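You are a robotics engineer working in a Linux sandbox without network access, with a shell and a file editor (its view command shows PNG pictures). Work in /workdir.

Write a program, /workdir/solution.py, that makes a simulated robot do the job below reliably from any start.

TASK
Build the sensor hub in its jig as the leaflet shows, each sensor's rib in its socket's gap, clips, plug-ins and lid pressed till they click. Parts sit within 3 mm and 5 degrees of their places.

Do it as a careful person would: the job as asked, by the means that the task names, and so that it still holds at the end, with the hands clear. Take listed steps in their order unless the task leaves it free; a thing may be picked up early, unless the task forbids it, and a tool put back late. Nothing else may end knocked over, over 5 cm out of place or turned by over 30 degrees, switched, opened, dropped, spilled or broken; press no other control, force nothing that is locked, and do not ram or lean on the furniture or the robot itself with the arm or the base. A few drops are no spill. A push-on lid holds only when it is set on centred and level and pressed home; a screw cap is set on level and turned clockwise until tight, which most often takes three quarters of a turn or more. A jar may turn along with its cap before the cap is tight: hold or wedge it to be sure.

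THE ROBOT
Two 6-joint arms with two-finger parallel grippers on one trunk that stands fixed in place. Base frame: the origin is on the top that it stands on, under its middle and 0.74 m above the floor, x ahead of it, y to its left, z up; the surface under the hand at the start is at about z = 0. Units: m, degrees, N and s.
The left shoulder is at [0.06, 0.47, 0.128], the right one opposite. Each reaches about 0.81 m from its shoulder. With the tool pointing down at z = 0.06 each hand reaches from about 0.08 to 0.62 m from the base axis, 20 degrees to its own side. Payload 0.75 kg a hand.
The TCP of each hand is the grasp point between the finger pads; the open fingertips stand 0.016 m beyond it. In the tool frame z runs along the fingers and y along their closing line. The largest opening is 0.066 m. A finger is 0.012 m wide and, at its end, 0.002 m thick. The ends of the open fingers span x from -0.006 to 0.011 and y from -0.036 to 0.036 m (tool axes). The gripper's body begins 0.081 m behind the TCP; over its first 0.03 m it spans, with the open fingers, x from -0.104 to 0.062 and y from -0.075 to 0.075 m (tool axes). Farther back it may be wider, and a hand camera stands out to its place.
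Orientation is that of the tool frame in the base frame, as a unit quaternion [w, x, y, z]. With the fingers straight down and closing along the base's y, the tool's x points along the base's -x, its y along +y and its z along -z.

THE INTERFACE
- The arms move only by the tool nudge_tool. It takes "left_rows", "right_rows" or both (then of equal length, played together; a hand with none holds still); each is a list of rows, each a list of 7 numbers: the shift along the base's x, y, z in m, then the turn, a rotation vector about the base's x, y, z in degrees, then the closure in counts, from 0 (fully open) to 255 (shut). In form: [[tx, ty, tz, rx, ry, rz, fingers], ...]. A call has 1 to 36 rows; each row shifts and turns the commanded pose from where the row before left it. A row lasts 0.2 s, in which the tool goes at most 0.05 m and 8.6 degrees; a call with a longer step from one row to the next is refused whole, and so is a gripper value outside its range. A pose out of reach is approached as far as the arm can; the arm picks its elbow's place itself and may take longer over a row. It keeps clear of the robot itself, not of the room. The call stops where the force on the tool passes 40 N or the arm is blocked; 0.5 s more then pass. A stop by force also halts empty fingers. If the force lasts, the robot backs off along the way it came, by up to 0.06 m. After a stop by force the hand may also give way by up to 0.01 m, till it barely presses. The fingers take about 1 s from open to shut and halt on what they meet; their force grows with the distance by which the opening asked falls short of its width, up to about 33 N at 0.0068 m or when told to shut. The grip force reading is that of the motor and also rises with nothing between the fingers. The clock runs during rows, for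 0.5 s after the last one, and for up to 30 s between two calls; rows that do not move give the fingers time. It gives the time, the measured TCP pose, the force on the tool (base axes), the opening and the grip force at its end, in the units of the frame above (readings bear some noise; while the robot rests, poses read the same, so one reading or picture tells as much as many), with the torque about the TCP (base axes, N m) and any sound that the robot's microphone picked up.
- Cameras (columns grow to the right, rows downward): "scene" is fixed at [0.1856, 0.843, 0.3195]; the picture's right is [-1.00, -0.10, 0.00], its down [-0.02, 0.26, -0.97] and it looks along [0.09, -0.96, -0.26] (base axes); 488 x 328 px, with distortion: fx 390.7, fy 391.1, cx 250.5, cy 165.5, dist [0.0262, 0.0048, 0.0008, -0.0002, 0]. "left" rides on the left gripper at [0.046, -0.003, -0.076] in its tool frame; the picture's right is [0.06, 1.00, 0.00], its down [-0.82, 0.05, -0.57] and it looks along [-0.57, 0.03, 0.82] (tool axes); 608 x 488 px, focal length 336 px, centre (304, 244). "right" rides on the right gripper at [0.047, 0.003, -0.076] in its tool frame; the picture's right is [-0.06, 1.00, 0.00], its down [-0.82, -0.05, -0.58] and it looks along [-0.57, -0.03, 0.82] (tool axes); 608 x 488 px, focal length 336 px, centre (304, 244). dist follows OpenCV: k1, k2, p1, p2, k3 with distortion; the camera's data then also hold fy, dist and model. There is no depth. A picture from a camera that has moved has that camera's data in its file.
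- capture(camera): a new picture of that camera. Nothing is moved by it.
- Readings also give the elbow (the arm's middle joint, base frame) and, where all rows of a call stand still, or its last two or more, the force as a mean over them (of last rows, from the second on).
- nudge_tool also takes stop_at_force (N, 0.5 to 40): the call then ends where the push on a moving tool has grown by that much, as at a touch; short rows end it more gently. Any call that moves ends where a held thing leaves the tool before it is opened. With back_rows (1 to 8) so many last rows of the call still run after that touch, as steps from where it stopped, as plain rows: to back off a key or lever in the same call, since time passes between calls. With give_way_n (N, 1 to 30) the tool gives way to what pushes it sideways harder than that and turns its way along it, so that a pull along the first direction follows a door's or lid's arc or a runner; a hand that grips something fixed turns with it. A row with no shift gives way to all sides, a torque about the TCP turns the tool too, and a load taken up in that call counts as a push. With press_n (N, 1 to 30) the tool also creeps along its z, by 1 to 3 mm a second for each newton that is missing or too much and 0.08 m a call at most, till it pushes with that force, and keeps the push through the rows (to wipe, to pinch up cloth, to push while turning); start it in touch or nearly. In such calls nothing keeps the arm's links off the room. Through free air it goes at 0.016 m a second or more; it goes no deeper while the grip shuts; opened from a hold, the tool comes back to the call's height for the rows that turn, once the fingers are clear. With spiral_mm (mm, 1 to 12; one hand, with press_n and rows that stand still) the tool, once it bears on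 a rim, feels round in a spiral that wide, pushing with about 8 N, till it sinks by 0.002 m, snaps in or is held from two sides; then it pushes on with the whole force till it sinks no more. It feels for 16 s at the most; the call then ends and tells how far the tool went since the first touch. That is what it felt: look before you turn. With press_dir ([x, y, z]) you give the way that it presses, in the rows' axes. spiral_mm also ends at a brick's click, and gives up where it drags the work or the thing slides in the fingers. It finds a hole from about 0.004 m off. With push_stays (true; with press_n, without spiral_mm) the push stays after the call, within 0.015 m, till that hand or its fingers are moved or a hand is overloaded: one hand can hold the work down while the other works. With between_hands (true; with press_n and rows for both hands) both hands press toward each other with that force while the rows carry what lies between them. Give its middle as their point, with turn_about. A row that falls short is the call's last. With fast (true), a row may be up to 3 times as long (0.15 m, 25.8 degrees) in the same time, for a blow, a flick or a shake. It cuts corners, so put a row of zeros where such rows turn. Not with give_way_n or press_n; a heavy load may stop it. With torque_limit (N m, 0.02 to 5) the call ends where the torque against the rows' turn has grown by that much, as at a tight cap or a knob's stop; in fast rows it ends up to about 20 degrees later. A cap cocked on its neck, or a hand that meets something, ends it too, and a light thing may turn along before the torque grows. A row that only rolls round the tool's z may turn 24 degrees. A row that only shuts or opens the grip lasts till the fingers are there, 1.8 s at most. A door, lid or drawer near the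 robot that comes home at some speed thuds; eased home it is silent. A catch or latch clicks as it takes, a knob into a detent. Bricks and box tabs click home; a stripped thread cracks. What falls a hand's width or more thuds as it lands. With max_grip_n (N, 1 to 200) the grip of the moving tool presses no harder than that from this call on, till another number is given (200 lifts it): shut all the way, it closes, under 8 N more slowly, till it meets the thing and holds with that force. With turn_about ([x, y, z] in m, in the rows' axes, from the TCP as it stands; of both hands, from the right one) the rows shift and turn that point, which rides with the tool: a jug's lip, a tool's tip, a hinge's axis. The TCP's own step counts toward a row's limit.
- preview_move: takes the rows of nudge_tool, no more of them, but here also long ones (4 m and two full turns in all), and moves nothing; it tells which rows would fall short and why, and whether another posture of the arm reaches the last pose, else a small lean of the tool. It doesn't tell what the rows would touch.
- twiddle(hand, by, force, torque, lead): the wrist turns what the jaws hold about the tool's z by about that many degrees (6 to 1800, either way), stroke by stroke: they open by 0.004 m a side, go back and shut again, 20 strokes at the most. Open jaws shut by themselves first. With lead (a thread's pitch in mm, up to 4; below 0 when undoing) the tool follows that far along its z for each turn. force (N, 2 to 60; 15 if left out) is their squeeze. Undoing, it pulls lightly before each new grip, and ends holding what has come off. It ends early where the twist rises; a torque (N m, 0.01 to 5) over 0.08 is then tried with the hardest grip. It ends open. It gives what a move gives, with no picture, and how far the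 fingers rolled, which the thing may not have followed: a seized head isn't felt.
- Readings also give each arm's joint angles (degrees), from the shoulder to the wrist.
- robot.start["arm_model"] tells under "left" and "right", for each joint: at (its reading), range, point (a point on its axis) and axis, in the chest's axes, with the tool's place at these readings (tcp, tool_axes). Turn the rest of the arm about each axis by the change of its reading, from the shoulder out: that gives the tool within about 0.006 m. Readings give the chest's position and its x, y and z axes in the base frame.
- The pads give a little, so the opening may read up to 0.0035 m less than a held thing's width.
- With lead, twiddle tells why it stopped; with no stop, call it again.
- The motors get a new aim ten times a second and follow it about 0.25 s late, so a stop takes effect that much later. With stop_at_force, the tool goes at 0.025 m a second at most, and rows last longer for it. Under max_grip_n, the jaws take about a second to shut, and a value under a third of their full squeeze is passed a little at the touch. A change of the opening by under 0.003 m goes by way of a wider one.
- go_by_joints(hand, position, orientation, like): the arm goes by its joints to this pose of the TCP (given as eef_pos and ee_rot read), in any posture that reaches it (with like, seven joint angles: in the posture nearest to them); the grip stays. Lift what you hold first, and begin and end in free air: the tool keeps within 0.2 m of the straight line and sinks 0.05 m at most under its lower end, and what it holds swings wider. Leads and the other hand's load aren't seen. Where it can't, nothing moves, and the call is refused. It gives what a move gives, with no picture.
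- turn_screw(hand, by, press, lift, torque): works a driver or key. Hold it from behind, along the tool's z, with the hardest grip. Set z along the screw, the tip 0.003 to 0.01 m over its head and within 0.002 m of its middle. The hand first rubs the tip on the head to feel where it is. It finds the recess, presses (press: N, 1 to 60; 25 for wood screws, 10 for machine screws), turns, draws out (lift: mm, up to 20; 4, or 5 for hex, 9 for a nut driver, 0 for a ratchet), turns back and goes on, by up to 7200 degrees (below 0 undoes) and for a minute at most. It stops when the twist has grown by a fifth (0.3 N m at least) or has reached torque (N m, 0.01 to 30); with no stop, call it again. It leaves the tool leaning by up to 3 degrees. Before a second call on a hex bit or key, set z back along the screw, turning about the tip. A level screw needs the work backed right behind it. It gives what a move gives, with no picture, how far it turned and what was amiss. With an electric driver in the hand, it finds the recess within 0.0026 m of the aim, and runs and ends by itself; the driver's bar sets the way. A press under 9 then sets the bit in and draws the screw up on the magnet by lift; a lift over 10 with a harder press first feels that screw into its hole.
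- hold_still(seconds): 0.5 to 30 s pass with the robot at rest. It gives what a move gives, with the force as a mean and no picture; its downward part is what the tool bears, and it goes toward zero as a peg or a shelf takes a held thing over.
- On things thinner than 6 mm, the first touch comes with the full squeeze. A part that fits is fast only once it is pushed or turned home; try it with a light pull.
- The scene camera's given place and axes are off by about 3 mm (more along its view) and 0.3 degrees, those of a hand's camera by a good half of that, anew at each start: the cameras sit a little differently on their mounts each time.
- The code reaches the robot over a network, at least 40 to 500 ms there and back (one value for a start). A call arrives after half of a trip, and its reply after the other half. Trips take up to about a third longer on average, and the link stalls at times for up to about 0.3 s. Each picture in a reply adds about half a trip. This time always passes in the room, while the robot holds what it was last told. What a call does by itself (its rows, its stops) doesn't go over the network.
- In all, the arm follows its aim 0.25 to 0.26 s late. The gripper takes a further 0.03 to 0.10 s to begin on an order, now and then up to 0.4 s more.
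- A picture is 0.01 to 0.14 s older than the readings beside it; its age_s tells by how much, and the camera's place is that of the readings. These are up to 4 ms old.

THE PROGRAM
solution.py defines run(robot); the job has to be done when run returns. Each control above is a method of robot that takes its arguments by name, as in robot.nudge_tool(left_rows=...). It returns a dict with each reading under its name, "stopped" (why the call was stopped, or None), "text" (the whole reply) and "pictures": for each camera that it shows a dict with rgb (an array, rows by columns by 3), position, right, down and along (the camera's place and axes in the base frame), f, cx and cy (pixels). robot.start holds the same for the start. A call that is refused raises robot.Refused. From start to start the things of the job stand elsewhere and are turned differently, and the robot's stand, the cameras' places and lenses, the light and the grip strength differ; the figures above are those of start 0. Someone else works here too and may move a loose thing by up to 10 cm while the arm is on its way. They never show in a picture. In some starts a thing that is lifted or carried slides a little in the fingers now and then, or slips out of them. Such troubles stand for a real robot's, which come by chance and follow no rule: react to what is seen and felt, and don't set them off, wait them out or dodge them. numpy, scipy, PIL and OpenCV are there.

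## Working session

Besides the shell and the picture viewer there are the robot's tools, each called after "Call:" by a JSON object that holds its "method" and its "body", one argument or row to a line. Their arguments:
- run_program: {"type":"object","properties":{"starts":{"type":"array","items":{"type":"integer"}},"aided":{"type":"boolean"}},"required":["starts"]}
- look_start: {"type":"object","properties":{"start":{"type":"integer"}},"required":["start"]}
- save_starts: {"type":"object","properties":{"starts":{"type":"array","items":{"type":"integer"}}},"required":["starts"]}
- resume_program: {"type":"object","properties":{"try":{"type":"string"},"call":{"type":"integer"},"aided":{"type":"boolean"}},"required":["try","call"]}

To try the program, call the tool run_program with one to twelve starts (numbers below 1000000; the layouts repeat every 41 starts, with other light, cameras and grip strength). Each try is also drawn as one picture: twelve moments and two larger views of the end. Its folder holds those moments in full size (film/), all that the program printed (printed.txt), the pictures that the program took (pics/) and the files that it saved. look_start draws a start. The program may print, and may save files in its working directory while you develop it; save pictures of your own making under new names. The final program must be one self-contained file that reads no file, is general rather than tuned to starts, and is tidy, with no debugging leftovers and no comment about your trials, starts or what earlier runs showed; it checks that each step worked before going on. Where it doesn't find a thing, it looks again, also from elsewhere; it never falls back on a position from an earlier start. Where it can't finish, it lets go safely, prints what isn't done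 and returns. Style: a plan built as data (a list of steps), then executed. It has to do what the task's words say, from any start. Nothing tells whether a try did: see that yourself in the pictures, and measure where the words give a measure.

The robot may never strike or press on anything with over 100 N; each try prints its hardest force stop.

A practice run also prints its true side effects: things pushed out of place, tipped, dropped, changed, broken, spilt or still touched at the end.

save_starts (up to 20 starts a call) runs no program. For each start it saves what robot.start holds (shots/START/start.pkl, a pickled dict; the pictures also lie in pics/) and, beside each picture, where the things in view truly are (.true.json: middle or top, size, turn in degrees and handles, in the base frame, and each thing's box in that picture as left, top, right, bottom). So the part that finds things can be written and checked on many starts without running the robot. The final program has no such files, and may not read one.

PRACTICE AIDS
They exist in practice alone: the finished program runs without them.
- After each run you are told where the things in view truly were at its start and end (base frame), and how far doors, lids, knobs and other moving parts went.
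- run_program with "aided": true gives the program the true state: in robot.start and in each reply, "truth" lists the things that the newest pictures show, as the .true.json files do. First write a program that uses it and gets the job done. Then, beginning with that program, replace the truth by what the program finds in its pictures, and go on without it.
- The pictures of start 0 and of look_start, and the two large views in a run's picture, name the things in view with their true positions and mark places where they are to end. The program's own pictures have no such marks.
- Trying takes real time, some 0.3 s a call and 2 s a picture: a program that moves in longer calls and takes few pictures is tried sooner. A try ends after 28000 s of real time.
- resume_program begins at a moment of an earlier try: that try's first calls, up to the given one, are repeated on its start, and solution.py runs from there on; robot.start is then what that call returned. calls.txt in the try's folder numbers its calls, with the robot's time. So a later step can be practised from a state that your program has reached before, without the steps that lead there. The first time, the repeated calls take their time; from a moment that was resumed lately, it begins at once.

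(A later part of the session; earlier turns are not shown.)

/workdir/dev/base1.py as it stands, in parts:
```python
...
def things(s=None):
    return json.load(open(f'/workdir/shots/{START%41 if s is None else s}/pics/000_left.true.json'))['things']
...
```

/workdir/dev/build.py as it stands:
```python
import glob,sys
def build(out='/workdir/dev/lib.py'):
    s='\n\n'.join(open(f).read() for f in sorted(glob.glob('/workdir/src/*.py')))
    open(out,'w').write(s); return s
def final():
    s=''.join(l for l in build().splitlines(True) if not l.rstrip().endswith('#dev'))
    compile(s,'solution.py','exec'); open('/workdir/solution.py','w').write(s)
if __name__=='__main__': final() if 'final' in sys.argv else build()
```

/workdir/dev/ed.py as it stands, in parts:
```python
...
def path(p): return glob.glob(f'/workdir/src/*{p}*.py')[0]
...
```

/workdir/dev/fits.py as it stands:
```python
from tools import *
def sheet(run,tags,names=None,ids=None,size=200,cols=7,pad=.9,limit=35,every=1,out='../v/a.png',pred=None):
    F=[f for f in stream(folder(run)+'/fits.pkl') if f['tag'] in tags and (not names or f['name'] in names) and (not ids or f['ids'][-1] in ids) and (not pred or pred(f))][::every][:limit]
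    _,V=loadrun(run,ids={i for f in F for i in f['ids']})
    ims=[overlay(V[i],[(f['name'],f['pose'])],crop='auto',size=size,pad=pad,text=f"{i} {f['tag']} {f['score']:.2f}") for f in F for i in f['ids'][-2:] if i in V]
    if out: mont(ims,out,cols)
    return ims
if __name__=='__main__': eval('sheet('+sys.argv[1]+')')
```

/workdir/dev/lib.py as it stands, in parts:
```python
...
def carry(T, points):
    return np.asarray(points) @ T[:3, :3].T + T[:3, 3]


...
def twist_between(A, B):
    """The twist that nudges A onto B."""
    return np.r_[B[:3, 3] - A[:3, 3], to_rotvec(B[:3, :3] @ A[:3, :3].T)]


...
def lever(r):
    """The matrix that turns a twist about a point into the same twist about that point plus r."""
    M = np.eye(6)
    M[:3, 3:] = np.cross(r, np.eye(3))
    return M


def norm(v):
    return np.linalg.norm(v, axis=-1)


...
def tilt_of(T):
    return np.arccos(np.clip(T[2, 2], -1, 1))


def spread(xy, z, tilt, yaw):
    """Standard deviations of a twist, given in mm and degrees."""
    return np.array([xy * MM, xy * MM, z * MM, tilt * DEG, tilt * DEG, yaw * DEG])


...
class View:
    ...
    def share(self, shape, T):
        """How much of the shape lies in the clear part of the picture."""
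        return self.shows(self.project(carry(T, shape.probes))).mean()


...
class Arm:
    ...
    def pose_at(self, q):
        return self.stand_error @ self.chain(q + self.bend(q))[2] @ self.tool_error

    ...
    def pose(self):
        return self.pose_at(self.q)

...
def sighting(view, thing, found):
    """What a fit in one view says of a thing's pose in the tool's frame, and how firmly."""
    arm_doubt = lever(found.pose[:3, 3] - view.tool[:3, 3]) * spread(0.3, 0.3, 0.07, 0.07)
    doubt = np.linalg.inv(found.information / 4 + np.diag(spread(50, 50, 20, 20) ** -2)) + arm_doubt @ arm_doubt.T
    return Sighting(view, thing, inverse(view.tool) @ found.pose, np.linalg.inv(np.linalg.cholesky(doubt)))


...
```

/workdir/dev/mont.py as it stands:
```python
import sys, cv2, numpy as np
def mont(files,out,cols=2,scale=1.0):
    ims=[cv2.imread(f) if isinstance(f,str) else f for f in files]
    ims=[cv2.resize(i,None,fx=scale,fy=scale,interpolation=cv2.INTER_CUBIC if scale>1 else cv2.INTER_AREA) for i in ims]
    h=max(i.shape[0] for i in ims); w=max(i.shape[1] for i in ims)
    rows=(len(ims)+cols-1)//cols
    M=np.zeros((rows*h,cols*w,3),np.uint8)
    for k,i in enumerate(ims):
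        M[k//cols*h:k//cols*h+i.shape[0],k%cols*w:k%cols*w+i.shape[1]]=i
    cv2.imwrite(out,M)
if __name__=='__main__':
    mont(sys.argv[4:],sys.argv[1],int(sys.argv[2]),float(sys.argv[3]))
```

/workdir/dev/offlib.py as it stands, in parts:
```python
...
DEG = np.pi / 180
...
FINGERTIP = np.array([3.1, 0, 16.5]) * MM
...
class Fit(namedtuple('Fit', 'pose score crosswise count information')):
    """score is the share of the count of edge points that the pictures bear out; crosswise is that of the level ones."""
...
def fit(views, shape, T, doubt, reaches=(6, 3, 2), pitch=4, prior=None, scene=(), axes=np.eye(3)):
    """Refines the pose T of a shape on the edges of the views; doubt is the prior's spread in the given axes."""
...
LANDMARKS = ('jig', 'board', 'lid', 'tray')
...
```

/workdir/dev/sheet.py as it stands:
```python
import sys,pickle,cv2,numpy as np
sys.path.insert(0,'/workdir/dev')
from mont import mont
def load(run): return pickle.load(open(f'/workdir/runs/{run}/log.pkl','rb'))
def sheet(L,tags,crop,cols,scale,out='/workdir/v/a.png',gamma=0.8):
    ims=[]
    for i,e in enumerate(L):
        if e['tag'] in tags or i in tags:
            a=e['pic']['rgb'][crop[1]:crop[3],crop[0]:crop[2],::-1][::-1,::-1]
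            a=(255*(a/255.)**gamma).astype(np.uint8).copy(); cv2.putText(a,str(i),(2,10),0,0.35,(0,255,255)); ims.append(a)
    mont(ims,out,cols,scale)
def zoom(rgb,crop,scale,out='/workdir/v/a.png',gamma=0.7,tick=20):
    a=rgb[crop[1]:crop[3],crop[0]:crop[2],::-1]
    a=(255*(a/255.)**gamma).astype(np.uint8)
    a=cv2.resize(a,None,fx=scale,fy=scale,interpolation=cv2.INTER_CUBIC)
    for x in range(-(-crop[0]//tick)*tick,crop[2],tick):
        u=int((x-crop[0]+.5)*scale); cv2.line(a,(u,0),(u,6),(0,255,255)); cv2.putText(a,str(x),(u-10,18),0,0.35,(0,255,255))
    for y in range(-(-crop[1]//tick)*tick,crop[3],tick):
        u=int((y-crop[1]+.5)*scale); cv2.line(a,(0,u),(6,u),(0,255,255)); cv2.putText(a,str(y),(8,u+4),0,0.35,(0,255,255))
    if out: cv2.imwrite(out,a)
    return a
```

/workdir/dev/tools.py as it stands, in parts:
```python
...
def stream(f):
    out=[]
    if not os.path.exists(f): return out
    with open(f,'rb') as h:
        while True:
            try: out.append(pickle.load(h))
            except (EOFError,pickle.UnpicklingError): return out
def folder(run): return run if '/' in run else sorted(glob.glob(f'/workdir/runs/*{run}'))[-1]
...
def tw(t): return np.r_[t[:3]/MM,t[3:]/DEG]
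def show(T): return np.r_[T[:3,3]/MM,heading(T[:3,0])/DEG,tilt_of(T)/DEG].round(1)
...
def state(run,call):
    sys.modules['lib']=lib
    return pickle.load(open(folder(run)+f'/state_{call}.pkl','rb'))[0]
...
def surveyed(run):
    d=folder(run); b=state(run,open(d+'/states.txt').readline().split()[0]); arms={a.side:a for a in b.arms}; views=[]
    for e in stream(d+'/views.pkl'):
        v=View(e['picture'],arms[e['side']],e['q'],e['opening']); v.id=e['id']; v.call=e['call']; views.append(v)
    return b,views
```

View /workdir/runs/019_start89/film.png

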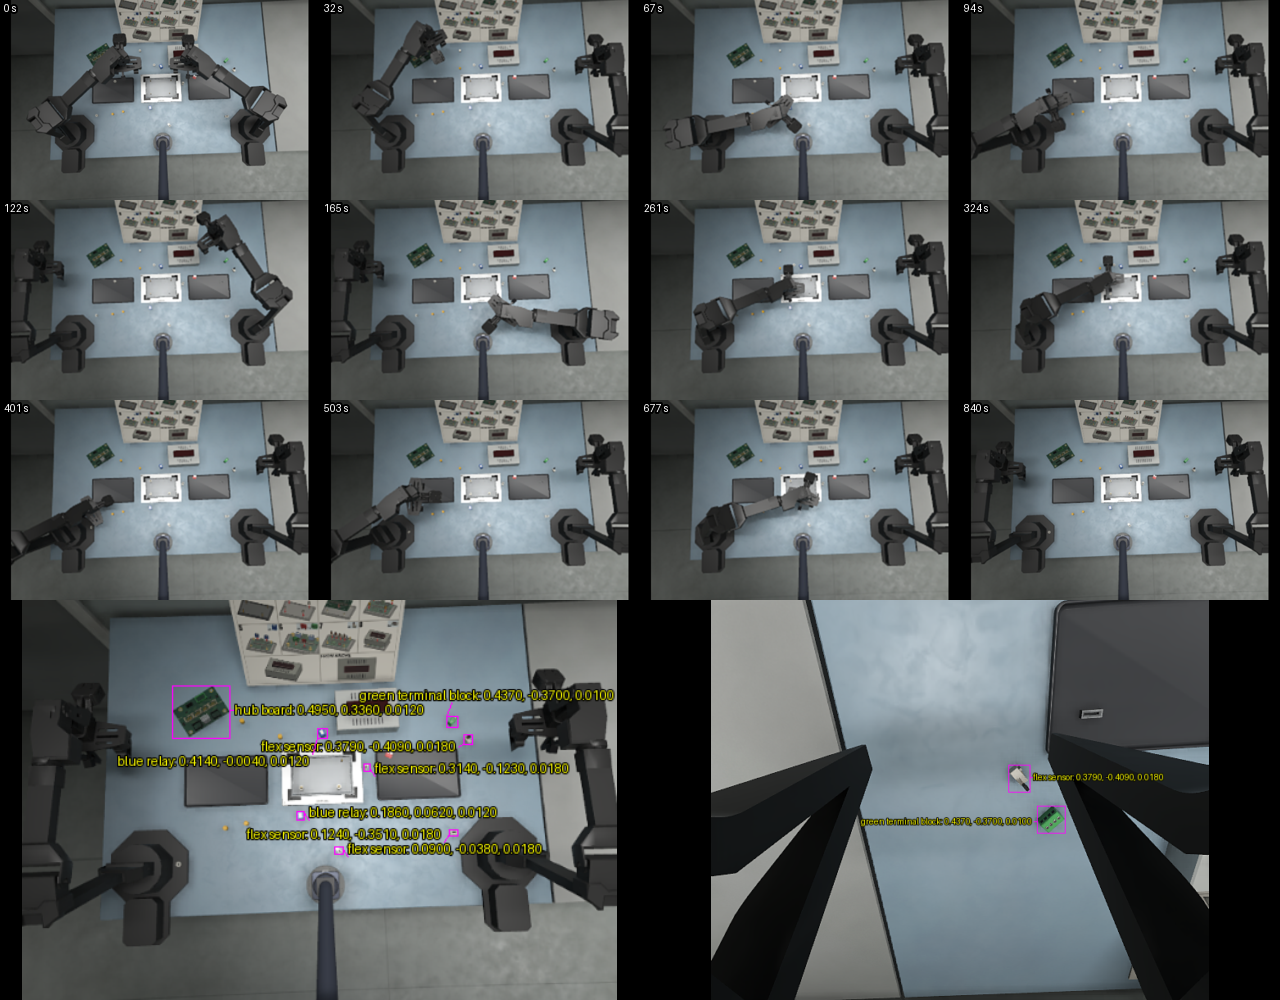

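```bash
cd /workdir/dev; python3 - <<'E'
from fits import *
ims=sheet('019_start86',['found','refit'],['clip'],out=None,limit=12,size=180)+sheet('019_start84',['found','refit'],['clip'],out=None,limit=12,size=180)
mont(ims,'../v/a.png',8)
for r in ('019_start86','019_start84'):
  for f in stream(folder(r)+'/fits.pkl'):
    if f['name']=='clip' and f['tag'] in('found',): print(r,f['ids'],show(f['pose']),round(f['score'],2))
E
```

```text
019_start86 [15] [104.3 247.7   1.2   5.7   0.2] 0.79
019_start86 [5] [400.  137.8   0.1   0.8   0.2] 0.75
019_start86 [25] [356.  125.2  13.9  28.6 179.3] 0.77
019_start86 [5] [422.9  67.4  -0.2   6.4   0. ] 0.76
019_start84 [10] [134.6 137.8   0.3   1.8   0.2] 0.74
019_start84 [6] [66.4 24.5 -0.6 14.2  0.4] 0.77
019_start84 [5] [488.5  45.1  12.9  12.3 179.7] 0.82
019_start84 [26] [413.4  19.7  -0.3   8.4   0.2] 0.77
019_start84 [90] [ 558.7 -495.2    6.7  -13.5   90. ] 0.73
```

View /workdir/v/a.png

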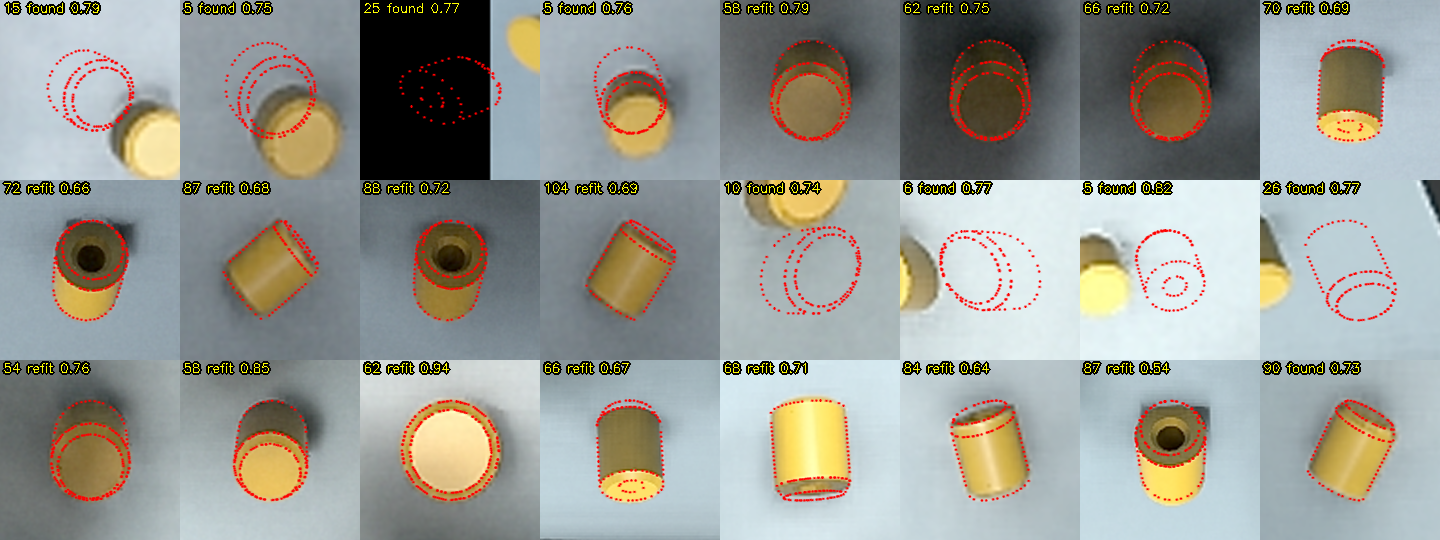

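```bash
cd /workdir/dev; sed -n '/CHECKPOINT 202/,/CHECKPOINT 2[4-9]/p' ../runs/019_start85/log.txt | cut -c1-170 | head -60; python3 - <<'E'
from fits import *
for e in stream(folder('019_start85')+'/views.pkl'):
    if 200<e['call']<235 or 419<e['call']<440:
        print(e['id'],e['call'],[(t['name'][:8],np.round(np.array(t['centre'])*1e3,1).tolist(),t.get('tilt')) for t in e['truth'] or [] if ('spacer' in t['name'] and 'tray' not in t['name'] and e['call']<300) or ('clip' in t['name'] and e['call']>300)])
E
```

```text
CHECKPOINT 202 Step(part='spacer', on='jig', at=(56, 36, 14.0), entry=24, clicks=False)
MOVE spacer [307.96 300.     3.86] left direct 1.4 12.7 [ 0. -0.]
    c203 t388.9 r619 l 2 [210.4   5.5  69.4] F [ 1.1 -3.1 -2.2] o 43 0.1 
    c204 t395.8 r624 l 30 [308.5 298.3  65. ] F [ 0.8 -0.3  2.3] o 43 0 
  arrived [1.17 1.27 1.17]
    c205 view 46
  refit spacer 1 0.864 [ 0.58 -0.43  0.11 -0.08  0.04 -0.48]
    c206 t397.6 r628 l 2 [307.9 298.4  63.4] F [0.2 0.8 1.8] o 24 0.1 
    c207 t399.4 r630 l 5 [308.5 295.7  40.4] F [ 0.8 -0.8  1.8] o 24 0 
   miss [-0.64  0.85 -0.41] [-0.14 -0.17 -0.35]
    c208 t401.3 r632 l 6 [307.4 296.3  27.7] F [ 0.1 -0.3  2.4] o 24 0 
    c209 t402.6 r633 l 3 [307.4 296.4  24.2] F [ 0.4 -1.1  2.8] o 24 0 
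  lowered [-0.38 -0.25  0.19]
    c210 t404.2 r634 l 4 [306.7 296.8  24.2] F [ 0.6 -0.7  0.4] o 24 0 
    c211 t410.1 r642 l 2 [307.9 296.5  24.4] F [ 0.9  0.6 -0.8] o 14.5 27.5 
  gripped 14.5 12.7 [ 0.09 -0.16  0.41]
    c212 t411.7 r645 l 4 [306.6 296.5  45.6] F [ 0.6 -0.6 -4.6] o 14.5 27.2 
    c213 t418.8 r651 l 31 [280.8  -4.7  74.1] F [ 1.  -0.8  2.7] o 0 22.1 
  arrived [-1.28 -0.56 -0.27]
    c214 view 47
SETBACK the spacer has left the fingers
    c215 t420.2 r654 l 2 [280.8  -4.6  73.6] F [-0.2 -0.6  1.7] o 0 22.5 
    c216 t422.4 r656 l 7 [280.8  -4.8 110.3] F [ 1.  -0.7 -2.9] o 0 22.5 
    c217 t428.6 r661 l 27 [311.8 471.2 224.2] F [ 4.4 -0.2  1.1] o 0 22 
  arrived [1.8  1.17 4.18]
    c218 t434.8 r666 r 27 [262.7   8.5 151.3] F [-1.2 -4.2 -1.6] o 66 0 
  arrived [-3.9  -1.36  1.3 ]
    c219 view 48
    c220 t440.3 r671 r 22 [273.8 -20.7 149.6] F [3.5 8.4 1.8] o 66 0 
  arrived [ 1.58  1.93 -0.45]
    c221 view 49
    c222 t445.8 r676 r 22 [301.4  -7.  148.9] F [-3.  -6.3 -1.9] o 66 0.1 
  arrived [ 0.66 -0.69 -1.07]
    c223 view 50
  refit board 2 0.8 [ 0.48  0.16 -0.17 -0.08  0.09 -0.06]
  spot [324. 295.   0.] 1 {}
  spot [195. -89.   0.] 1 {}
  spot [246. 283.   4.] 1 {'spacer': 0.77}
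  spot [318. 277.   0.] 1 {}
  spot [264. -95.   0.] 2 {}
  spot [507. 130.   0.] 1 {}
  spot [315. 250.   0.] 1 {}
  spot [ 180. -110.    4.] 1 {}
  spot [279. -95.   0.] 2 {}
  spot [507. 157.   0.] 1 {}
  spot [ 210. -110.    4.] 1 {}
  spot [504. -53.   0.] 2 {}
  spot [ 318. -245.    0.] 1 {}
  spot [507. 109.   0.] 1 {}
  spot [ 192. -110.    4.] 1 {}
  spot [ 165. -188.    0.] 1 {}
  spot [507. 196.   0.] 1 {}
  spot [ 210. -200.    4.] 1 {}
    c224 t448.3 r680 l 2 [310.  471.5 224.2] F [ 3.2 -0.1  1.3] o 24 0.1 
    c225 preview 14 every row is in reach
    c226 preview 14 every row is in reach
    c227 preview 14 every row is in reach
    c228 preview 14 every row is in reach
MOVE spacer [246.24 281.52  10.3 ] left direct 6.19 12.7 [ 50. -40.]
    c229 t457.3 r687 r 45 [ 340.5 -437.9  213.7] F [5.1 0.5 0.7] o 66 0 
45 202 [('white sp', [281.0, 107.0, 21.0], 0), ('white sp', [311.0, 298.0, 11.0], 0), ('white sp', [209.0, 5.0, 21.0], 0), ('white sp', [209.0, 106.0, 21.0], 0)]
46 205 [('white sp', [281.0, 107.0, 21.0], 0), ('white sp', [311.0, 298.0, 11.0], 0), ('white sp', [209.0, 5.0, 21.0], 0), ('white sp', [209.0, 106.0, 21.0], 0)]
47 214 [('white sp', [281.0, 107.0, 21.0], 0), ('white sp', [248.0, 273.0, 10.0], 90), ('white sp', [209.0, 5.0, 21.0], 0)]
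48 219 [('white sp', [281.0, 107.0, 21.0], 0), ('white sp', [248.0, 273.0, 10.0], 90), ('white sp', [209.0, 5.0, 21.0], 0)]
49 221 [('white sp', [281.0, 107.0, 21.0], 0), ('white sp', [248.0, 273.0, 10.0], 90), ('white sp', [209.0, 5.0, 21.0], 0)]
50 223 [('white sp', [281.0, 107.0, 21.0], 0), ('white sp', [248.0, 273.0, 10.0], 90), ('white sp', [209.0, 5.0, 21.0], 0), ('white sp', [209.0, 106.0, 21.0], 0)]
51 233 [('white sp', [281.0, 107.0, 21.0], 0), ('white sp', [248.0, 273.0, 10.0], 90), ('white sp', [209.0, 5.0, 21.0], 0), ('white sp', [209.0, 106.0, 21.0], 0)]
70 420 [('yellow b', [281.0, 106.0, 36.0], 0), ('yellow b', [209.0, 106.0, 36.0], 0), ('yellow b', [209.0, 4.0, 36.0], 0)]
```

```bash
cd /workdir/dev; sed -n '/CHECKPOINT 430/,/PLACED/p' ../runs/019_start101/log.txt | grep -v preview | cut -c1-170 | head -120; grep -c preview ../runs/019_start*/log.txt
```

```text
CHECKPOINT 430 Step(part='fuse', on='board', at=(18, -32, 1.6), entry=6.5, clicks=True)
    c431 t745.0 r1088 r 2 [ 308.6 -472.9  226. ] F [ 1.5 -0.1  0.6] o 29.9 0.1 
MOVE fuse [ 143.45 -121.49    1.82] right direct 7.27 19 [ 48. -40.]
    c434 t751.4 r1090 l 28 [311.9 469.5 226.2] F [ 5.1 -0.3  1. ] o 44.9 0.1 
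  arrived [ 2.2  -0.53  6.08]
    c435 t752.8 r1091 r 2 [ 308.4 -473.   225.8] F [ 2.3 -0.5  1.5] o 48.9 0.1 
    c436 t760.3 r1095 r 34 [ 160.9 -154.4   47.9] F [ 0.3 -0.5  3.7] o 48.9 0 
  arrived [-1.92 -0.76 -2.96]
    c437 view 79
  refit fuse 1 0.667 [ 1.22 -7.19 -0.14 -0.5   1.03  0.82]
    c438 t761.7 r1097 r 2 [ 161.3 -154.7   47.4] F [-0.7  0.9  2.5] o 29.9 0 
    c479 t768.1 r1106 l 2 [309.5 469.9 225.9] F [ 1.2 -0.3 -0.4] o 29.9 0.1 
MOVE fuse [ 144.67 -128.68    1.68] right direct 9.22 19 [ 48. -40.]
    c558 t778.0 r1123 r 2 [ 160.1 -155.8   45.7] F [-1.  -1.1  0.1] o 48.9 0.1 
    c559 t781.2 r1125 r 13 [ 164.6 -160.2   49. ] F [1.3 0.1 2.4] o 48.9 0 
  arrived [-0.37  0.21 -1.38]
    c560 view 80
  refit fuse 1 0.623 [-0.39  0.38 -0.03  0.41  0.3  -0.12]
    c561 t782.6 r1127 r 2 [ 165.1 -160.5   48.1] F [1.7 0.2 2.6] o 29.9 0 
    c562 t784.0 r1128 r 4 [ 155.6 -147.4   31.2] F [ 0.8 -0.5  2.3] o 29.9 0.1 
   miss [ 0.94 -0.29  1.59] [ 0.2  -0.12  0.16]
    c563 t785.6 r1129 r 5 [ 155.8 -147.2   20.2] F [0.6 1.2 1.1] o 29.9 0 
    c564 t786.6 r1129 r 2 [ 156.6 -148.6   15.3] F [-1.1  0.2  2. ] o 29.9 0.1 
  lowered [-0.02 -0.97 -1.55]
    c565 t788.0 r1130 r 4 [ 156.9 -147.2   33.7] F [ 0.5 -0.5 -4.1] o 29.9 0.1 
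   miss [-0.36 -0.49 -0.91] [ 0.03 -0.05  0.25]
    c566 t789.8 r1131 r 6 [ 155.8 -147.1   20.2] F [1.4 1.  1.9] o 29.9 0.1 
    c567 t790.9 r1133 r 2 [ 156.  -147.7   14.9] F [-1.2  1.   4. ] o 29.9 0.2 
  lowered [-0.52 -0.09 -1.99]
    c568 t792.3 r1134 r 4 [ 156.3 -148.2   33.2] F [-1.1  0.7 -4.2] o 29.9 0.1 
   miss [ 0.14  0.55 -0.36] [0.31 0.07 0.35]
    c569 t794.2 r1135 r 6 [ 156.  -148.3   20.8] F [ 0.8 -0.7  2. ] o 29.9 0.1 
    c570 t795.4 r1136 r 3 [ 156.3 -147.9   17.5] F [0.  0.8 2. ] o 29.9 0.1 
  lowered [-0.31 -0.3   0.69]
    c571 t796.8 r1137 r 4 [ 156.1 -148.2   17.3] F [ 1.4  2.2 -2.6] o 29.9 0 
    c572 t798.2 r1137 r 2 [ 156.1 -148.2   17.4] F [ 1.1  1.3 -3.3] o 0 24.3 
  gripped 0 19 [ 0.26 -0.87  0.53]
    c573 t799.6 r1138 r 2 [ 156.8 -147.8   17.5] F [ 1.2  1.9 -3.4] o 30 0 
SETBACK the fingers did not close on the fuse
    c574 t801.6 r1140 r 7 [ 157.1 -147.4   59. ] F [ 0.2 -0.1 -4.2] o 30 0.2 
    c575 t803.0 r1140 r 2 [ 157.4 -147.5   59.8] F [ 0.3 -0.9 -2.2] o 66 0 
    c576 t810.9 r1145 r 39 [ 135.1 -125.   151. ] F [-0.6 -4.5 -0.8] o 66 0 
    c577 t812.0 r1146 r 39 [ 135.1 -124.9  151.1] F [-0.9 -4.2 -0.8] o 66 0.1 
  arrived [ 1.65  0.22 -0.89]
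    c578 view 81
    c579 t817.2 r1149 r 22 [ 145.4 -155.3  155.1] F [0.9 5.  1.8] o 66 0.1 
  arrived [0.92 0.77 3.12]
    c580 view 82
    c581 t822.4 r1153 r 22 [ 168.8 -135.6  149.5] F [-2.2 -4.  -0.8] o 66 0.1 
  arrived [-0.8  -0.61 -2.51]
    c582 view 83
  refit fuse 3 0.309 [-8.89  7.59 -0.79 -0.18 -0.48  9.09]
  refit block 2 0.846 [-0.32 -0.01 -0.95  0.6   0.87  0.04]
  spot [ 135. -131.    0.] 3 {'fuse': 0.91}
  spot [  60. -353.    0.] 1 {}
  spot [ 315. -326.    4.] 1 {}
  spot [ -48. -305.    0.] 1 {}
  spot [ 465. -173.    0.] 1 {}
  spot [  72. -212.    0.] 2 {}
  spot [  60. -128.    0.] 2 {}
  spot [210. -17.   0.] 3 {}
  spot [ -51. -137.    0.] 1 {}
  spot [ 141. -269.    0.] 1 {}
  spot [ 441. -179.    0.] 1 {}
  spot [  45. -125.    0.] 2 {}
    c583 t824.5 r1155 r 2 [ 169.2 -135.1  149.1] F [-0.5  0.4  0. ] o 30 0 
MOVE fuse [ 135.55 -117.61    1.82] right direct 7.4 19 [ 48. -40.]
    c586 t825.9 r1156 r 2 [ 169.4 -134.9  149.2] F [-0.7  0.   0.1] o 49 0.1 
    c588 t827.0 r1157 r 2 [ 169.5 -134.8  149.2] F [ 0.2  0.6 -0.2] o 49 0.1 
    c589 t832.5 r1160 r 24 [ 142.  -153.2   49.5] F [-0.4  1.3  2.1] o 49 0.1 
  arrived [ 0.09  1.43 -1.37]
    c590 view 84
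  refit fuse 1 0.678 [ 0.33 -9.13 -0.16 -0.84 -0.97 -2.03]
    c591 t833.9 r1161 r 2 [ 142.4 -153.6   49. ] F [1.  0.6 0.1] o 30 0 
MOVE fuse [ 135.88 -126.74    1.66] right direct 9.06 19 [ 47. -40.]
    c650 t842.7 r1175 r 2 [ 142.  -154.6   48.3] F [0.4 1.2 0. ] o 49 0 
    c652 t843.8 r1176 r 2 [ 141.9 -154.7   48.2] F [0.2 0.2 2.2] o 49 0 
    c653 t847.0 r1178 r 13 [ 140.4 -164.1   51.1] F [-0.4  0.1  2.5] o 49 0.1 
  arrived [ 0.16 -0.58 -0.14]
    c654 view 85
  refit fuse 1 0.647 [ 0.13 -0.63 -0.    0.2   1.17  2.51]
    c655 t848.6 r1180 r 2 [ 138.6 -164.5   51. ] F [-0.6  1.6  2.8] o 30 0 
    c656 t850.2 r1181 r 5 [ 138.5 -151.2   32.6] F [-1.5 -3.3  0.8] o 30 0.1 
   miss [1.6  1.58 0.76] [ 0.03  0.05 -0.29]
    c657 t851.5 r1182 r 3 [ 138.8 -150.2   33.4] F [-0.3 -1.3  1.8] o 30 0.2 
   miss [ 1.31  0.56 -0.01] [-0.05 -0.08 -0.21]
    c658 t852.6 r1183 r 3 [ 138.9 -149.9   33.5] F [-1.6 -2.5  0.1] o 30 0.1 
   miss [ 1.21  0.32 -0.1 ] [-0.05 -0.11 -0.17]
    c659 t854.5 r1184 r 6 [ 141.4 -147.6   22.9] F [-2.4 -1.4  1.3] o 30 0 
    c660 t855.6 r1185 r 3 [ 139.9 -149.5   17.5] F [-0.3  1.   0.9] o 30 0.1 
  lowered [-0.16  0.11  0.14]
    c661 t857.0 r1186 r 4 [ 138.6 -150.4   16.6] F [ 1.1  1.  -3.5] o 30 0 
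    c662 t858.4 r1187 r 2 [ 138.8 -149.6   17.5] F [ 0.2 -0.2 -0.7] o 0 23.9 
  gripped 0 19 [ 0.36 -1.49 -0.08]
    c663 t859.8 r1188 r 2 [ 139.2 -149.8   17.8] F [-1.2  0.6 -1.2] o 30 0 
SETBACK the fingers did not close on the fuse
    c664 t861.9 r1189 r 7 [ 137.6 -150.3   59.2] F [ 0.8  0.5 -3.9] o 30 0 
    c665 t863.5 r1190 r 2 [ 138.2 -150.3   59.6] F [ 0.8 -1.2 -3. ] o 66 0 
    c666 t871.4 r1194 r 39 [ 120.2 -124.2  149.6] F [-0.4 -3.7 -1.5] o 66 0 
    c667 t872.5 r1195 r 39 [ 120.2 -124.1  149.7] F [-0.8 -3.9 -1.3] o 66 0 
  arrived [-0.22  1.1  -2.48]
    c668 view 86
    c669 t877.7 r1199 r 22 [ 133.2 -155.6  155.2] F [0.5 5.4 1.6] o 66 0.1 
  arrived [0.53 0.07 2.99]
    c670 view 87
    c671 t882.9 r1202 r 22 [ 158.9 -133.5  149.5] F [-0.4 -4.7 -1.3] o 66 0 
  arrived [ 1.97  0.07 -2.65]
    c672 view 88
  refit block 2 0.88 [-0.21 -0.05 -1.29  0.2   0.07  0.13]
  refit fuse 3 0.923 [-0.56  9.87 -0.44  1.51 -1.12 -0.3 ]
    c673 t884.8 r1204 r 2 [ 159.1 -133.2  149.5] F [-0.3 -0.9  1. ] o 30 0 
    c696 t889.1 r1210 l 2 [308.6 470.5 227. ] F [-1.2 -0.7  0.4] o 22.9 0 
    c698 t890.2 r1211 l 2 [308.6 470.5 227. ] F [-0.4 -0.3  1.3] o 29.9 0.1 
    c701 t891.6 r1212 l 2 [308.6 470.5 227. ] F [-0.2  0.1 -0.1] o 22.9 0.1 
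    c703 t892.7 r1213 l 2 [308.6 470.5 226.9] F [-0.4 -0.8  0.7] o 29.9 0.1 
    c706 t894.1 r1215 l 2 [308.7 470.5 226.9] F [ 0.5 -1.3  1.1] o 22.9 0 
    c708 t895.4 r1216 l 2 [308.7 470.5 226.9] F [-0.8 -0.3  1.1] o 29.9 0 
    c711 t896.6 r1218 l 2 [308.7 470.5 226.9] F [-2.   0.2 -1.2] o 22.9 0.2 
    c713 t897.9 r1219 l 2 [308.7 470.5 226.9] F [-1.2 -0.1 -0.8] o 29.9 0 
    c716 t899.3 r1220 l 2 [308.7 470.4 226.9] F [1.1 0.  0. ] o 22.9 0.2 
../runs/019_start101/log.txt:601
../runs/019_start117/log.txt:396
../runs/019_start84/log.txt:70
../runs/019_start85/log.txt:659
../runs/019_start86/log.txt:62
../runs/019_start87/log.txt:527
../runs/019_start88/log.txt:814
../runs/019_start89/log.txt:6
../runs/019_start90/log.txt:149
../runs/019_start92/log.txt:250
```

```bash
cd /workdir/dev; python3 - <<'E'
from fits import *
ims=sheet('019_start101',['refit'],['fuse'],out=None,limit=8,size=260,pad=1.1)+sheet('019_start92',['refit','held','prior'],['fuse'],out=None,limit=16,size=260,pad=1.1,pred=lambda f:f['tag']!='prior')
mont(ims,'../v/a.png',6)
for e in stream(folder('019_start85')+'/views.pkl'):
    if 70<=e['id']<78:
        print(e['id'],e['call'],[(t['name'][:8],np.round(np.array(t['centre'])*1e3,1).tolist(),t.get('tilt')) for t in e['truth'] or [] if ('clip' in t['name'] and t['centre'][2]<.03)])
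E
grep -h gripped ../runs/01[69]_start*/log.txt | awk '{d=$2-$3; if (d>0.5||d<-2.5) print}' | head -30;  grep -h gripped ../runs/01[69]_start*/log.txt | wc -l
```

```text
70 420 []
71 440 [('yellow b', [241.0, 424.0, 10.0], 88)]
72 444 [('yellow b', [241.0, 424.0, 10.0], 88)]
73 446 [('yellow b', [241.0, 424.0, 10.0], 88)]
74 448 [('yellow b', [241.0, 424.0, 10.0], 88)]
75 464 [('yellow b', [241.0, 424.0, 10.0], 88)]
76 474 []
77 478 []
  gripped 10.8 10 [0.93 0.33 0.28]
  gripped 14.7 12.7 [-0.99  0.63 -0.48]
  gripped 20.7 25.2 [-0.33 -0.77  0.83]
  gripped 14.7 12.7 [-0.93  0.27  0.63]
  gripped 14.5 13 [ 1.2  -0.93  0.1 ]
  gripped 14.7 12.7 [ 1.58 -1.4  -1.39]
  gripped 0 19 [ 0.26 -0.87  0.53]
  gripped 0 19 [ 0.36 -1.49 -0.08]
  gripped 14.5 12.7 [ 0.09 -0.16  0.41]
  gripped 14.2 12.7 [ 0.77  0.59 -0.3 ]
363
```

View /workdir/v/a.png

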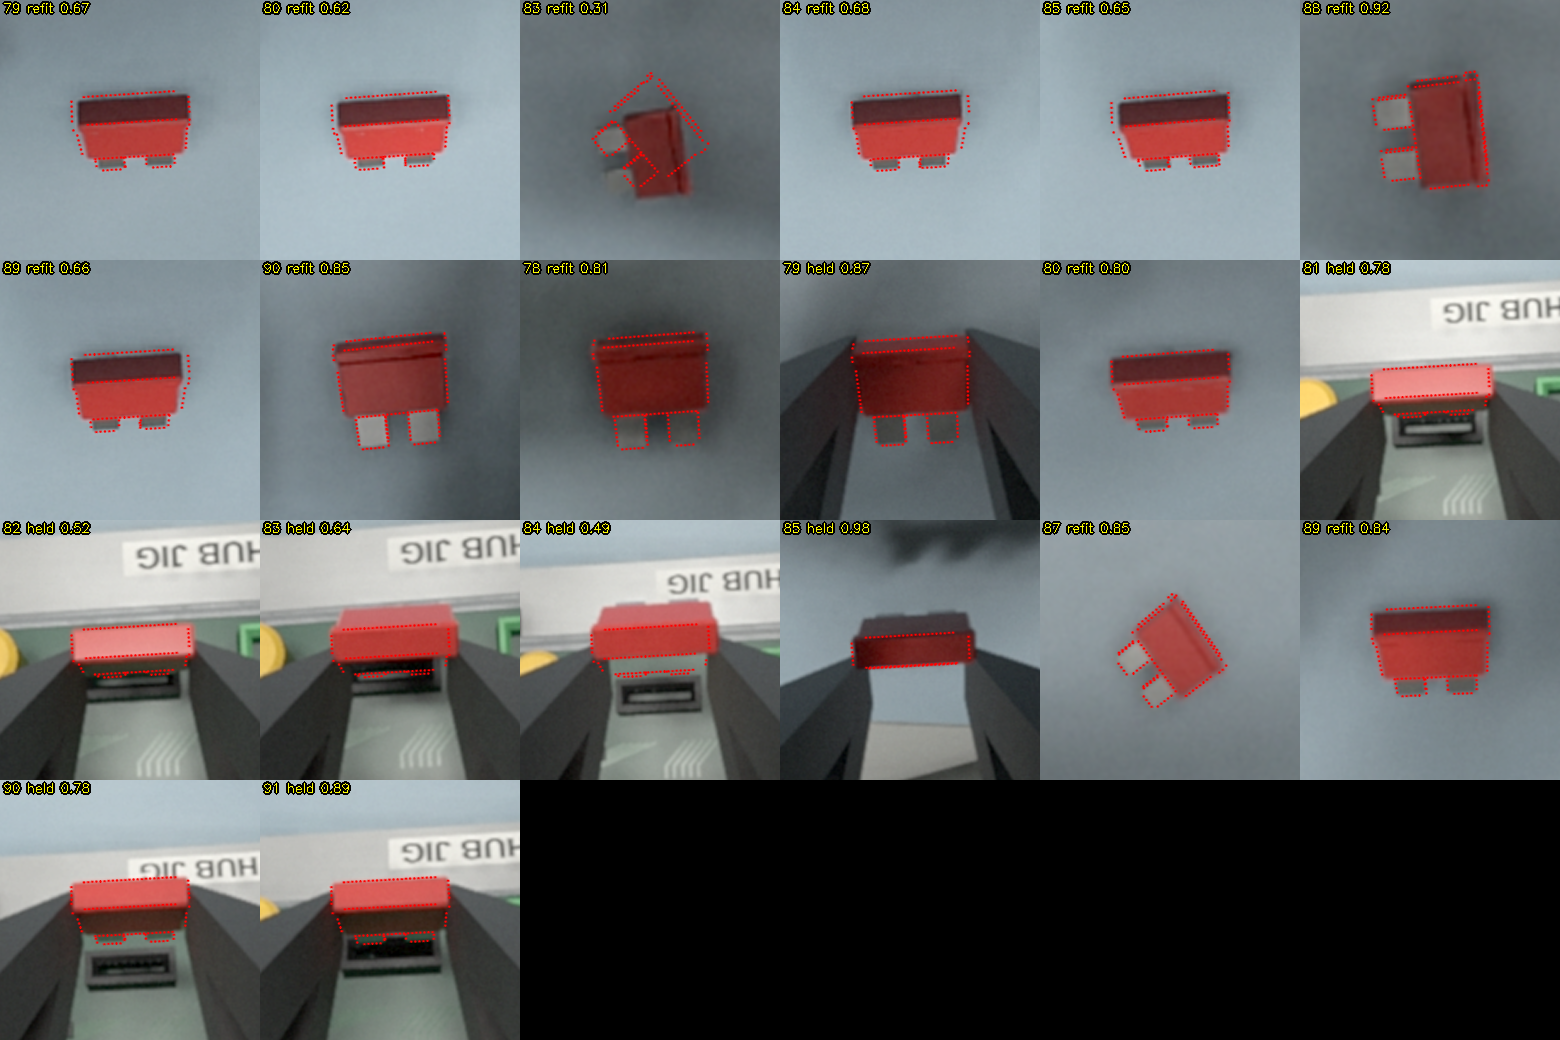

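```bash
cd /workdir/dev; cat > allsight.py <<'E'
from tools import *
def gather(run):
    f=f'../v/sight_{run}.pkl'
    b,views=surveyed(run)
    calls=[int(l.split()[0]) for l in open(folder(run)+'/states.txt')]
    if not os.path.exists(f):
        S=[state(run,c) for c in calls]; out=[]
        for v in views:
            k=max(0,np.searchsorted(calls,v.call)-1)
            if k>=len(S)-1 or k in(4,17): continue
            now=S[k].things
            for t in now:
                if t.name in LANDMARKS and v.share(t.shape,t.pose)>.15 and norm(t.middle-v.eye)<.5:
                    if t.name=='board' and k>4: continue
                    fd=fit([v],t.shape,t.pose,spread(10,10,3,3),(8,4,2,2),scene=[o for o in now if o is not t])
                    if fd.score>.45:
                        i=min(range(len(b.things)),key=lambda i:norm(b.things[i].middle-t.middle))
                        out.append((v.id,i,tuple(fd)))
        pickle.dump(out,open(f,'wb'))
    return b,views,[sighting(views[i],b.things[j],Fit(*fd)) for i,j,fd in pickle.load(open(f,'rb'))],calls[0]
def resid(v,ss):
    "twist of the tool (about fingertip) that best explains the sightings, and its sd"
    tool=v.arm.pose_at(v.q); p=carry(tool,FINGERTIP); H=np.diag(spread(20,20,5,5)**-2); g=np.zeros(6)
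    for s in ss:
        A=s.whiten@lever(s.thing.pose[:3,3]-p); m=s.whiten@twist_between(tool@s.in_tool,s.thing.pose); H=H+A.T@A; g+=A.T@m
    C=np.linalg.inv(H); return tw(C@g),tw(np.sqrt(np.diag(C)))
if __name__=='__main__':
  for run in sys.argv[1:]:
    b,views,S,c0=gather(run); R=[]
    for v in views:
        ss=[s for s in S if s.view is v]
        if ss and v.call>c0:
            r,sd=resid(v,ss); lean=180-tilt_of(v.tool)/DEG
            if sd[:3].max()<2.5:
                if lean>28: print(run,v.id,v.arm.side[0],round(lean),(v.q/DEG).round(),r.round(1),sd[:3].round(1))
                else: R.append(r)
    print(run,'upright rms',np.sqrt(np.mean(np.square(R),0)),len(R))
E
(python3 allsight.py 019_start101 019_start85 019_start84 019_start87 > ../v/o1.txt & python3 allsight.py 019_start117 019_start88 019_start90 019_start92 > ../v/o2.txt; wait); cat ../v/o1.txt ../v/o2.txt | awk 'NR%1==0' | cut -c10-170
```

```text
101 94 r 40 [ 82.  39.  79. -47.  65. -74.] [ 0.6 -1.6 -0.1  0.9  0.4  0.1] [0.4 0.4 0.4]
101 95 r 40 [ 83.  41.  79. -47.  64. -74.] [ 0.6 -1.4 -0.   1.1  0.2  0. ] [0.3 0.4 0.4]
101 96 r 41 [ 83.  38.  79. -47.  66. -76.] [ 1.  -0.2  0.6  0.3  0.6 -0.1] [0.4 0.5 0.4]
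101 upright rms [2.38 4.56 3.98 0.46 0.8  0.37] 53
85 52 l 40 [-80.  43.  72.  42.  65.  80.] [ 0.3 -0.1 -0.   0.3  0.1  0.2] [0.4 0.3 0.3]
85 53 l 40 [-80.  44.  73.  43.  63.  78.] [-0.1 -0.1 -0.   0.3 -0.   0. ] [0.3 0.3 0.3]
85 54 l 40 [-80.  44.  72.  42.  64.  79.] [-0.4  0.1  0.   0.2 -0.3  0. ] [0.3 0.3 0.3]
85 75 l 50 [ 34.  12. 132. -39.  77. 153.] [-6.1  5.4 -1.7 -0.7  0.8  1. ] [1.1 0.9 0.7]
85 76 l 40 [ -56.   31.   94.  -51.   28. -108.] [-0.3  0.7  0.5 -0.4  0.  -0.3] [0.4 0.4 0.6]
85 77 l 40 [ -56.   32.   95.  -54.   27. -105.] [ 0.2  0.6  0.8 -0.2 -0.  -0. ] [0.3 0.4 0.5]
85 78 l 40 [ -56.   29.   93.  -47.   29. -113.] [-0.8  1.5  0.2 -0.9 -0.3 -0. ] [0.4 0.5 0.5]
85 90 r 50 [ 91.  48.  66. -50.  75. 109.] [-0.5  0.3 -0.  -0.3  0.3 -0.3] [0.4 0.7 0.4]
85 91 r 50 [ 91.  49.  67. -51.  75. 110.] [ 2.7 -3.  -2.4  0.1 -0.7  0.2] [0.5 0.6 0.4]
85 92 r 50 [ 91.  47.  65. -50.  77. 106.] [ 1.1  0.5  0.6 -0.1  0.7 -0.3] [0.8 0.6 0.4]
85 upright rms [1.46 1.   1.34 0.34 0.49 0.97] 48
84 69 r 50 [  35.   24.  109.   78.   42. -111.] [0.2 1.3 0.7 0.2 0.1 0.3] [0.4 1.1 0.5]
84 70 r 50 [  35.   25.  111.   83.   40. -116.] [ 0.7 -2.   1.7  0.4  0.3  0.5] [0.4 0.8 0.6]
84 71 r 50 [  35.   24.  110.   81.   41. -114.] [ 0.2  0.2  1.2  0.4 -0.1  0.4] [0.4 0.6 0.5]
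84 72 r 50 [  35.   25.  110.   82.   41. -115.] [ 0.7 -6.2  4.5  0.2  1.9  0.4] [0.4 0.6 0.5]
84 73 r 50 [  35.   24.  110.   81.   41. -114.] [-0.5 -1.1  2.4  0.1  0.2  0.2] [0.4 0.7 0.5]
84 74 r 50 [  35.   25.  110.   81.   41. -115.] [ 0.  -8.4  5.9  0.3  1.9  0.3] [0.4 0.6 0.5]
84 75 r 50 [  35.   24.  110.   81.   42. -114.] [-0.4 -1.   2.   0.2 -0.3  0.3] [0.4 0.5 0.5]
84 76 r 50 [  35.   26.  110.   81.   41. -114.] [ 0.1 -3.3  2.7  0.4  0.1  0.6] [0.4 0.6 0.5]
84 77 r 50 [  35.   24.  110.   80.   41. -113.] [-0.2 -3.4  2.8  0.3  0.1  0.3] [0.5 2.  1.6]
84 78 r 50 [  35.   25.  110.   81.   41. -114.] [-0.5 -1.   2.4  0.  -0.1  0.2] [0.4 0.6 0.5]
84 79 r 50 [  35.   25.  110.   81.   41. -114.] [-0.4 -2.7  2.   0.5 -0.2  0.4] [0.4 0.6 0.5]
84 80 r 50 [  35.   24.  110.   80.   41. -114.] [-0.6 -2.5  1.6  0.5 -0.3  0.4] [0.4 0.6 0.5]
84 81 r 50 [  36.   26.  109.   81.   40. -114.] [-0.6  1.1 -0.4  0.6 -1.6  0.5] [0.3 0.6 0.5]
84 82 r 50 [  35.   22.  109.   76.   42. -108.] [-0.3  0.4  1.2  0.2 -0.2  0.2] [0.4 1.1 0.6]
84 92 r 50 [  35.   24.  109.   79.   42. -112.] [-0.5  0.   0.9  0.2 -0.2  0.3] [0.4 0.6 0.5]
84 93 r 50 [  35.   25.  110.   82.   41. -116.] [ 0.2 -8.3  5.3 -0.   1.9  0.3] [0.4 0.5 0.4]
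84 94 r 50 [  35.   22.  109.   78.   41. -109.] [-0.6  3.   1.9  0.1 -0.2  0.1] [0.5 1.1 0.6]
84 106 r 40 [ 48.  53.  53.  32. 103.  48.] [ 0.5 -0.1 -0.   0.1  0.1  0.1] [0.4 0.6 0.3]
84 107 r 40 [ 48.  54.  55.  32. 100.  48.] [ 1.1  0.  -0.1 -0.1  0.7  0.2] [0.3 0.5 0.3]
84 108 r 40 [ 47.  51.  54.  33. 103.  49.] [ 0.7 -0.3  0.2 -0.   0.1  0.1] [0.4 0.5 0.3]
84 upright rms [1.14 0.82 1.58 0.27 0.99 0.16] 52
87 85 l 30 [-45.   3. 126. -43.  38.  75.] [ 1.  -2.6 -0.9 -0.   0.1 -0.1] [0.5 0.4 0.3]
87 86 l 30 [-69.  20. 103. -25.  32.  34.] [ 0.8 -3.3  0.7 -0.1  0.1 -0.2] [0.4 1.3 0.5]
87 87 l 30 [-70.  21. 105. -25.  29.  34.] [-1.  -8.4 -0.8 -0.1 -0.9 -0.1] [0.4 2.2 0.5]
87 88 l 30 [-69.  18. 102. -23.  35.  32.] [ 0.7 -2.5  0.5  0.   0.1 -0.3] [0.5 0.8 0.5]
87 92 l 40 [-53.  58.  44. -36. 104. -56.] [ 1.2  0.1 -0.   0.   0.1  0.1] [0.4 0.4 0.4]
87 93 l 40 [-53.  59.  45. -36. 103. -55.] [ 0.8 -0.6  0.5  0.3 -0.2 -0.1] [0.3 0.4 0.4]
87 94 l 40 [-53.  57.  43. -36. 107. -58.] [ 1.3 -1.  -0.   0.3  0.4 -0.4] [0.4 0.5 0.4]
87 upright rms [0.93 0.74 0.84 0.38 0.54 0.18] 52
117 79 r 50 [ 92.  32.  93. -55.  68. 119.] [-0.4  0.2  0.8  0.3  0.3 -0.2] [0.4 0.7 0.4]
117 80 r 50 [ 92.  33.  95. -56.  66. 121.] [ 2.5 -1.4 -1.   0.2 -0.2 -0. ] [0.5 0.7 0.4]
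117 81 r 50 [ 92.  30.  95. -55.  67. 117.] [ 1.3  0.4  1.6  0.4  0.6 -0.3] [0.9 0.7 0.5]
117 101 r 51 [104.  23. 117. -41.  77. 134.] [-6.4  3.   5.7  0.8  1.   0. ] [1.6 1.  0.8]
117 upright rms [0.64 1.41 0.77 0.38 0.43 0.15] 55
88 82 r 40 [53. 47. 64. 31. 97. 45.] [-0.4  0.9  0.7 -0.  -0.2  0.2] [0.4 0.7 0.4]
88 83 r 40 [53. 48. 66. 31. 94. 43.] [-0.1  1.3  0.5 -0.3 -0.1  0.3] [0.4 0.5 0.3]
88 84 r 39 [53. 46. 64. 31. 97. 45.] [-0.3  0.2  0.5  0.1 -0.   0.1] [0.4 0.5 0.3]
88 upright rms [1.54 1.03 1.38 0.46 0.53 0.32] 54
90 75 r 30 [ 59.  34.  82.  26.  41. 134.] [-0.1  1.1  0.  -0.2  0.2  0.1] [0.5 0.6 0.6]
90 76 r 29 [ 59.  35.  83.  25.  39. 134.] [-0.2  1.4  0.2 -0.2  0.2  0.1] [0.4 0.5 0.5]
90 77 r 30 [ 59.  33.  81.  23.  43. 138.] [-0.1 -0.5 -0.4  0.5  0.1  0.1] [0.4 0.5 0.4]
90 81 r 50 [ 90.  48.  68. -51.  76. 110.] [-0.2 -0.2  0.4  0.  -0.1 -0.1] [0.5 0.6 0.4]
90 82 r 49 [ 90.  49.  68. -50.  75. 112.] [ 4.1 -2.7 -2.1 -0.3  0.  -0.7] [0.3 0.4 0.3]
90 83 r 49 [ 90.  47.  66. -50.  77. 108.] [-0.3 -0.6  0.4  0.1 -0.2 -0. ] [0.5 0.5 0.4]
90 upright rms [0.97 1.17 1.43 0.47 0.89 0.31] 51
92 81 r 40 [54. 47. 64. 29. 95. 45.] [ 2.1  1.5 -0.1 -0.4  0.9  0.3] [0.4 0.6 0.3]
92 82 r 40 [54. 48. 65. 30. 93. 43.] [ 2.7  2.3 -0.2 -0.9  1.5  0.6] [0.4 0.6 0.4]
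92 83 r 40 [54. 48. 65. 29. 94. 45.] [ 3.1  2.2 -0.1 -0.8  1.7  0.5] [0.4 0.6 0.3]
92 84 r 40 [54. 47. 63. 29. 97. 46.] [ 2.3  1.9  0.1 -0.6  0.9  0.3] [0.5 0.7 0.3]
92 90 r 50 [ 52.  52.  61.  36. 102.  43.] [ 0.1  1.2  0.2 -0.3 -0.6  0.2] [0.9 0.8 0.4]
92 91 r 50 [ 52.  53.  61.  36. 101.  42.] [-2.1  0.6  1.1 -0.  -2.8  0.1] [0.5 0.8 0.3]
92 92 r 51 [ 52.  52.  60.  36. 103.  44.] [-11.9   1.7  -0.    0.5  -8.4  -0.2] [0.8 0.6 0.4]
92 upright rms [1.12 1.64 1.38 0.48 0.78 0.3 ] 52
```

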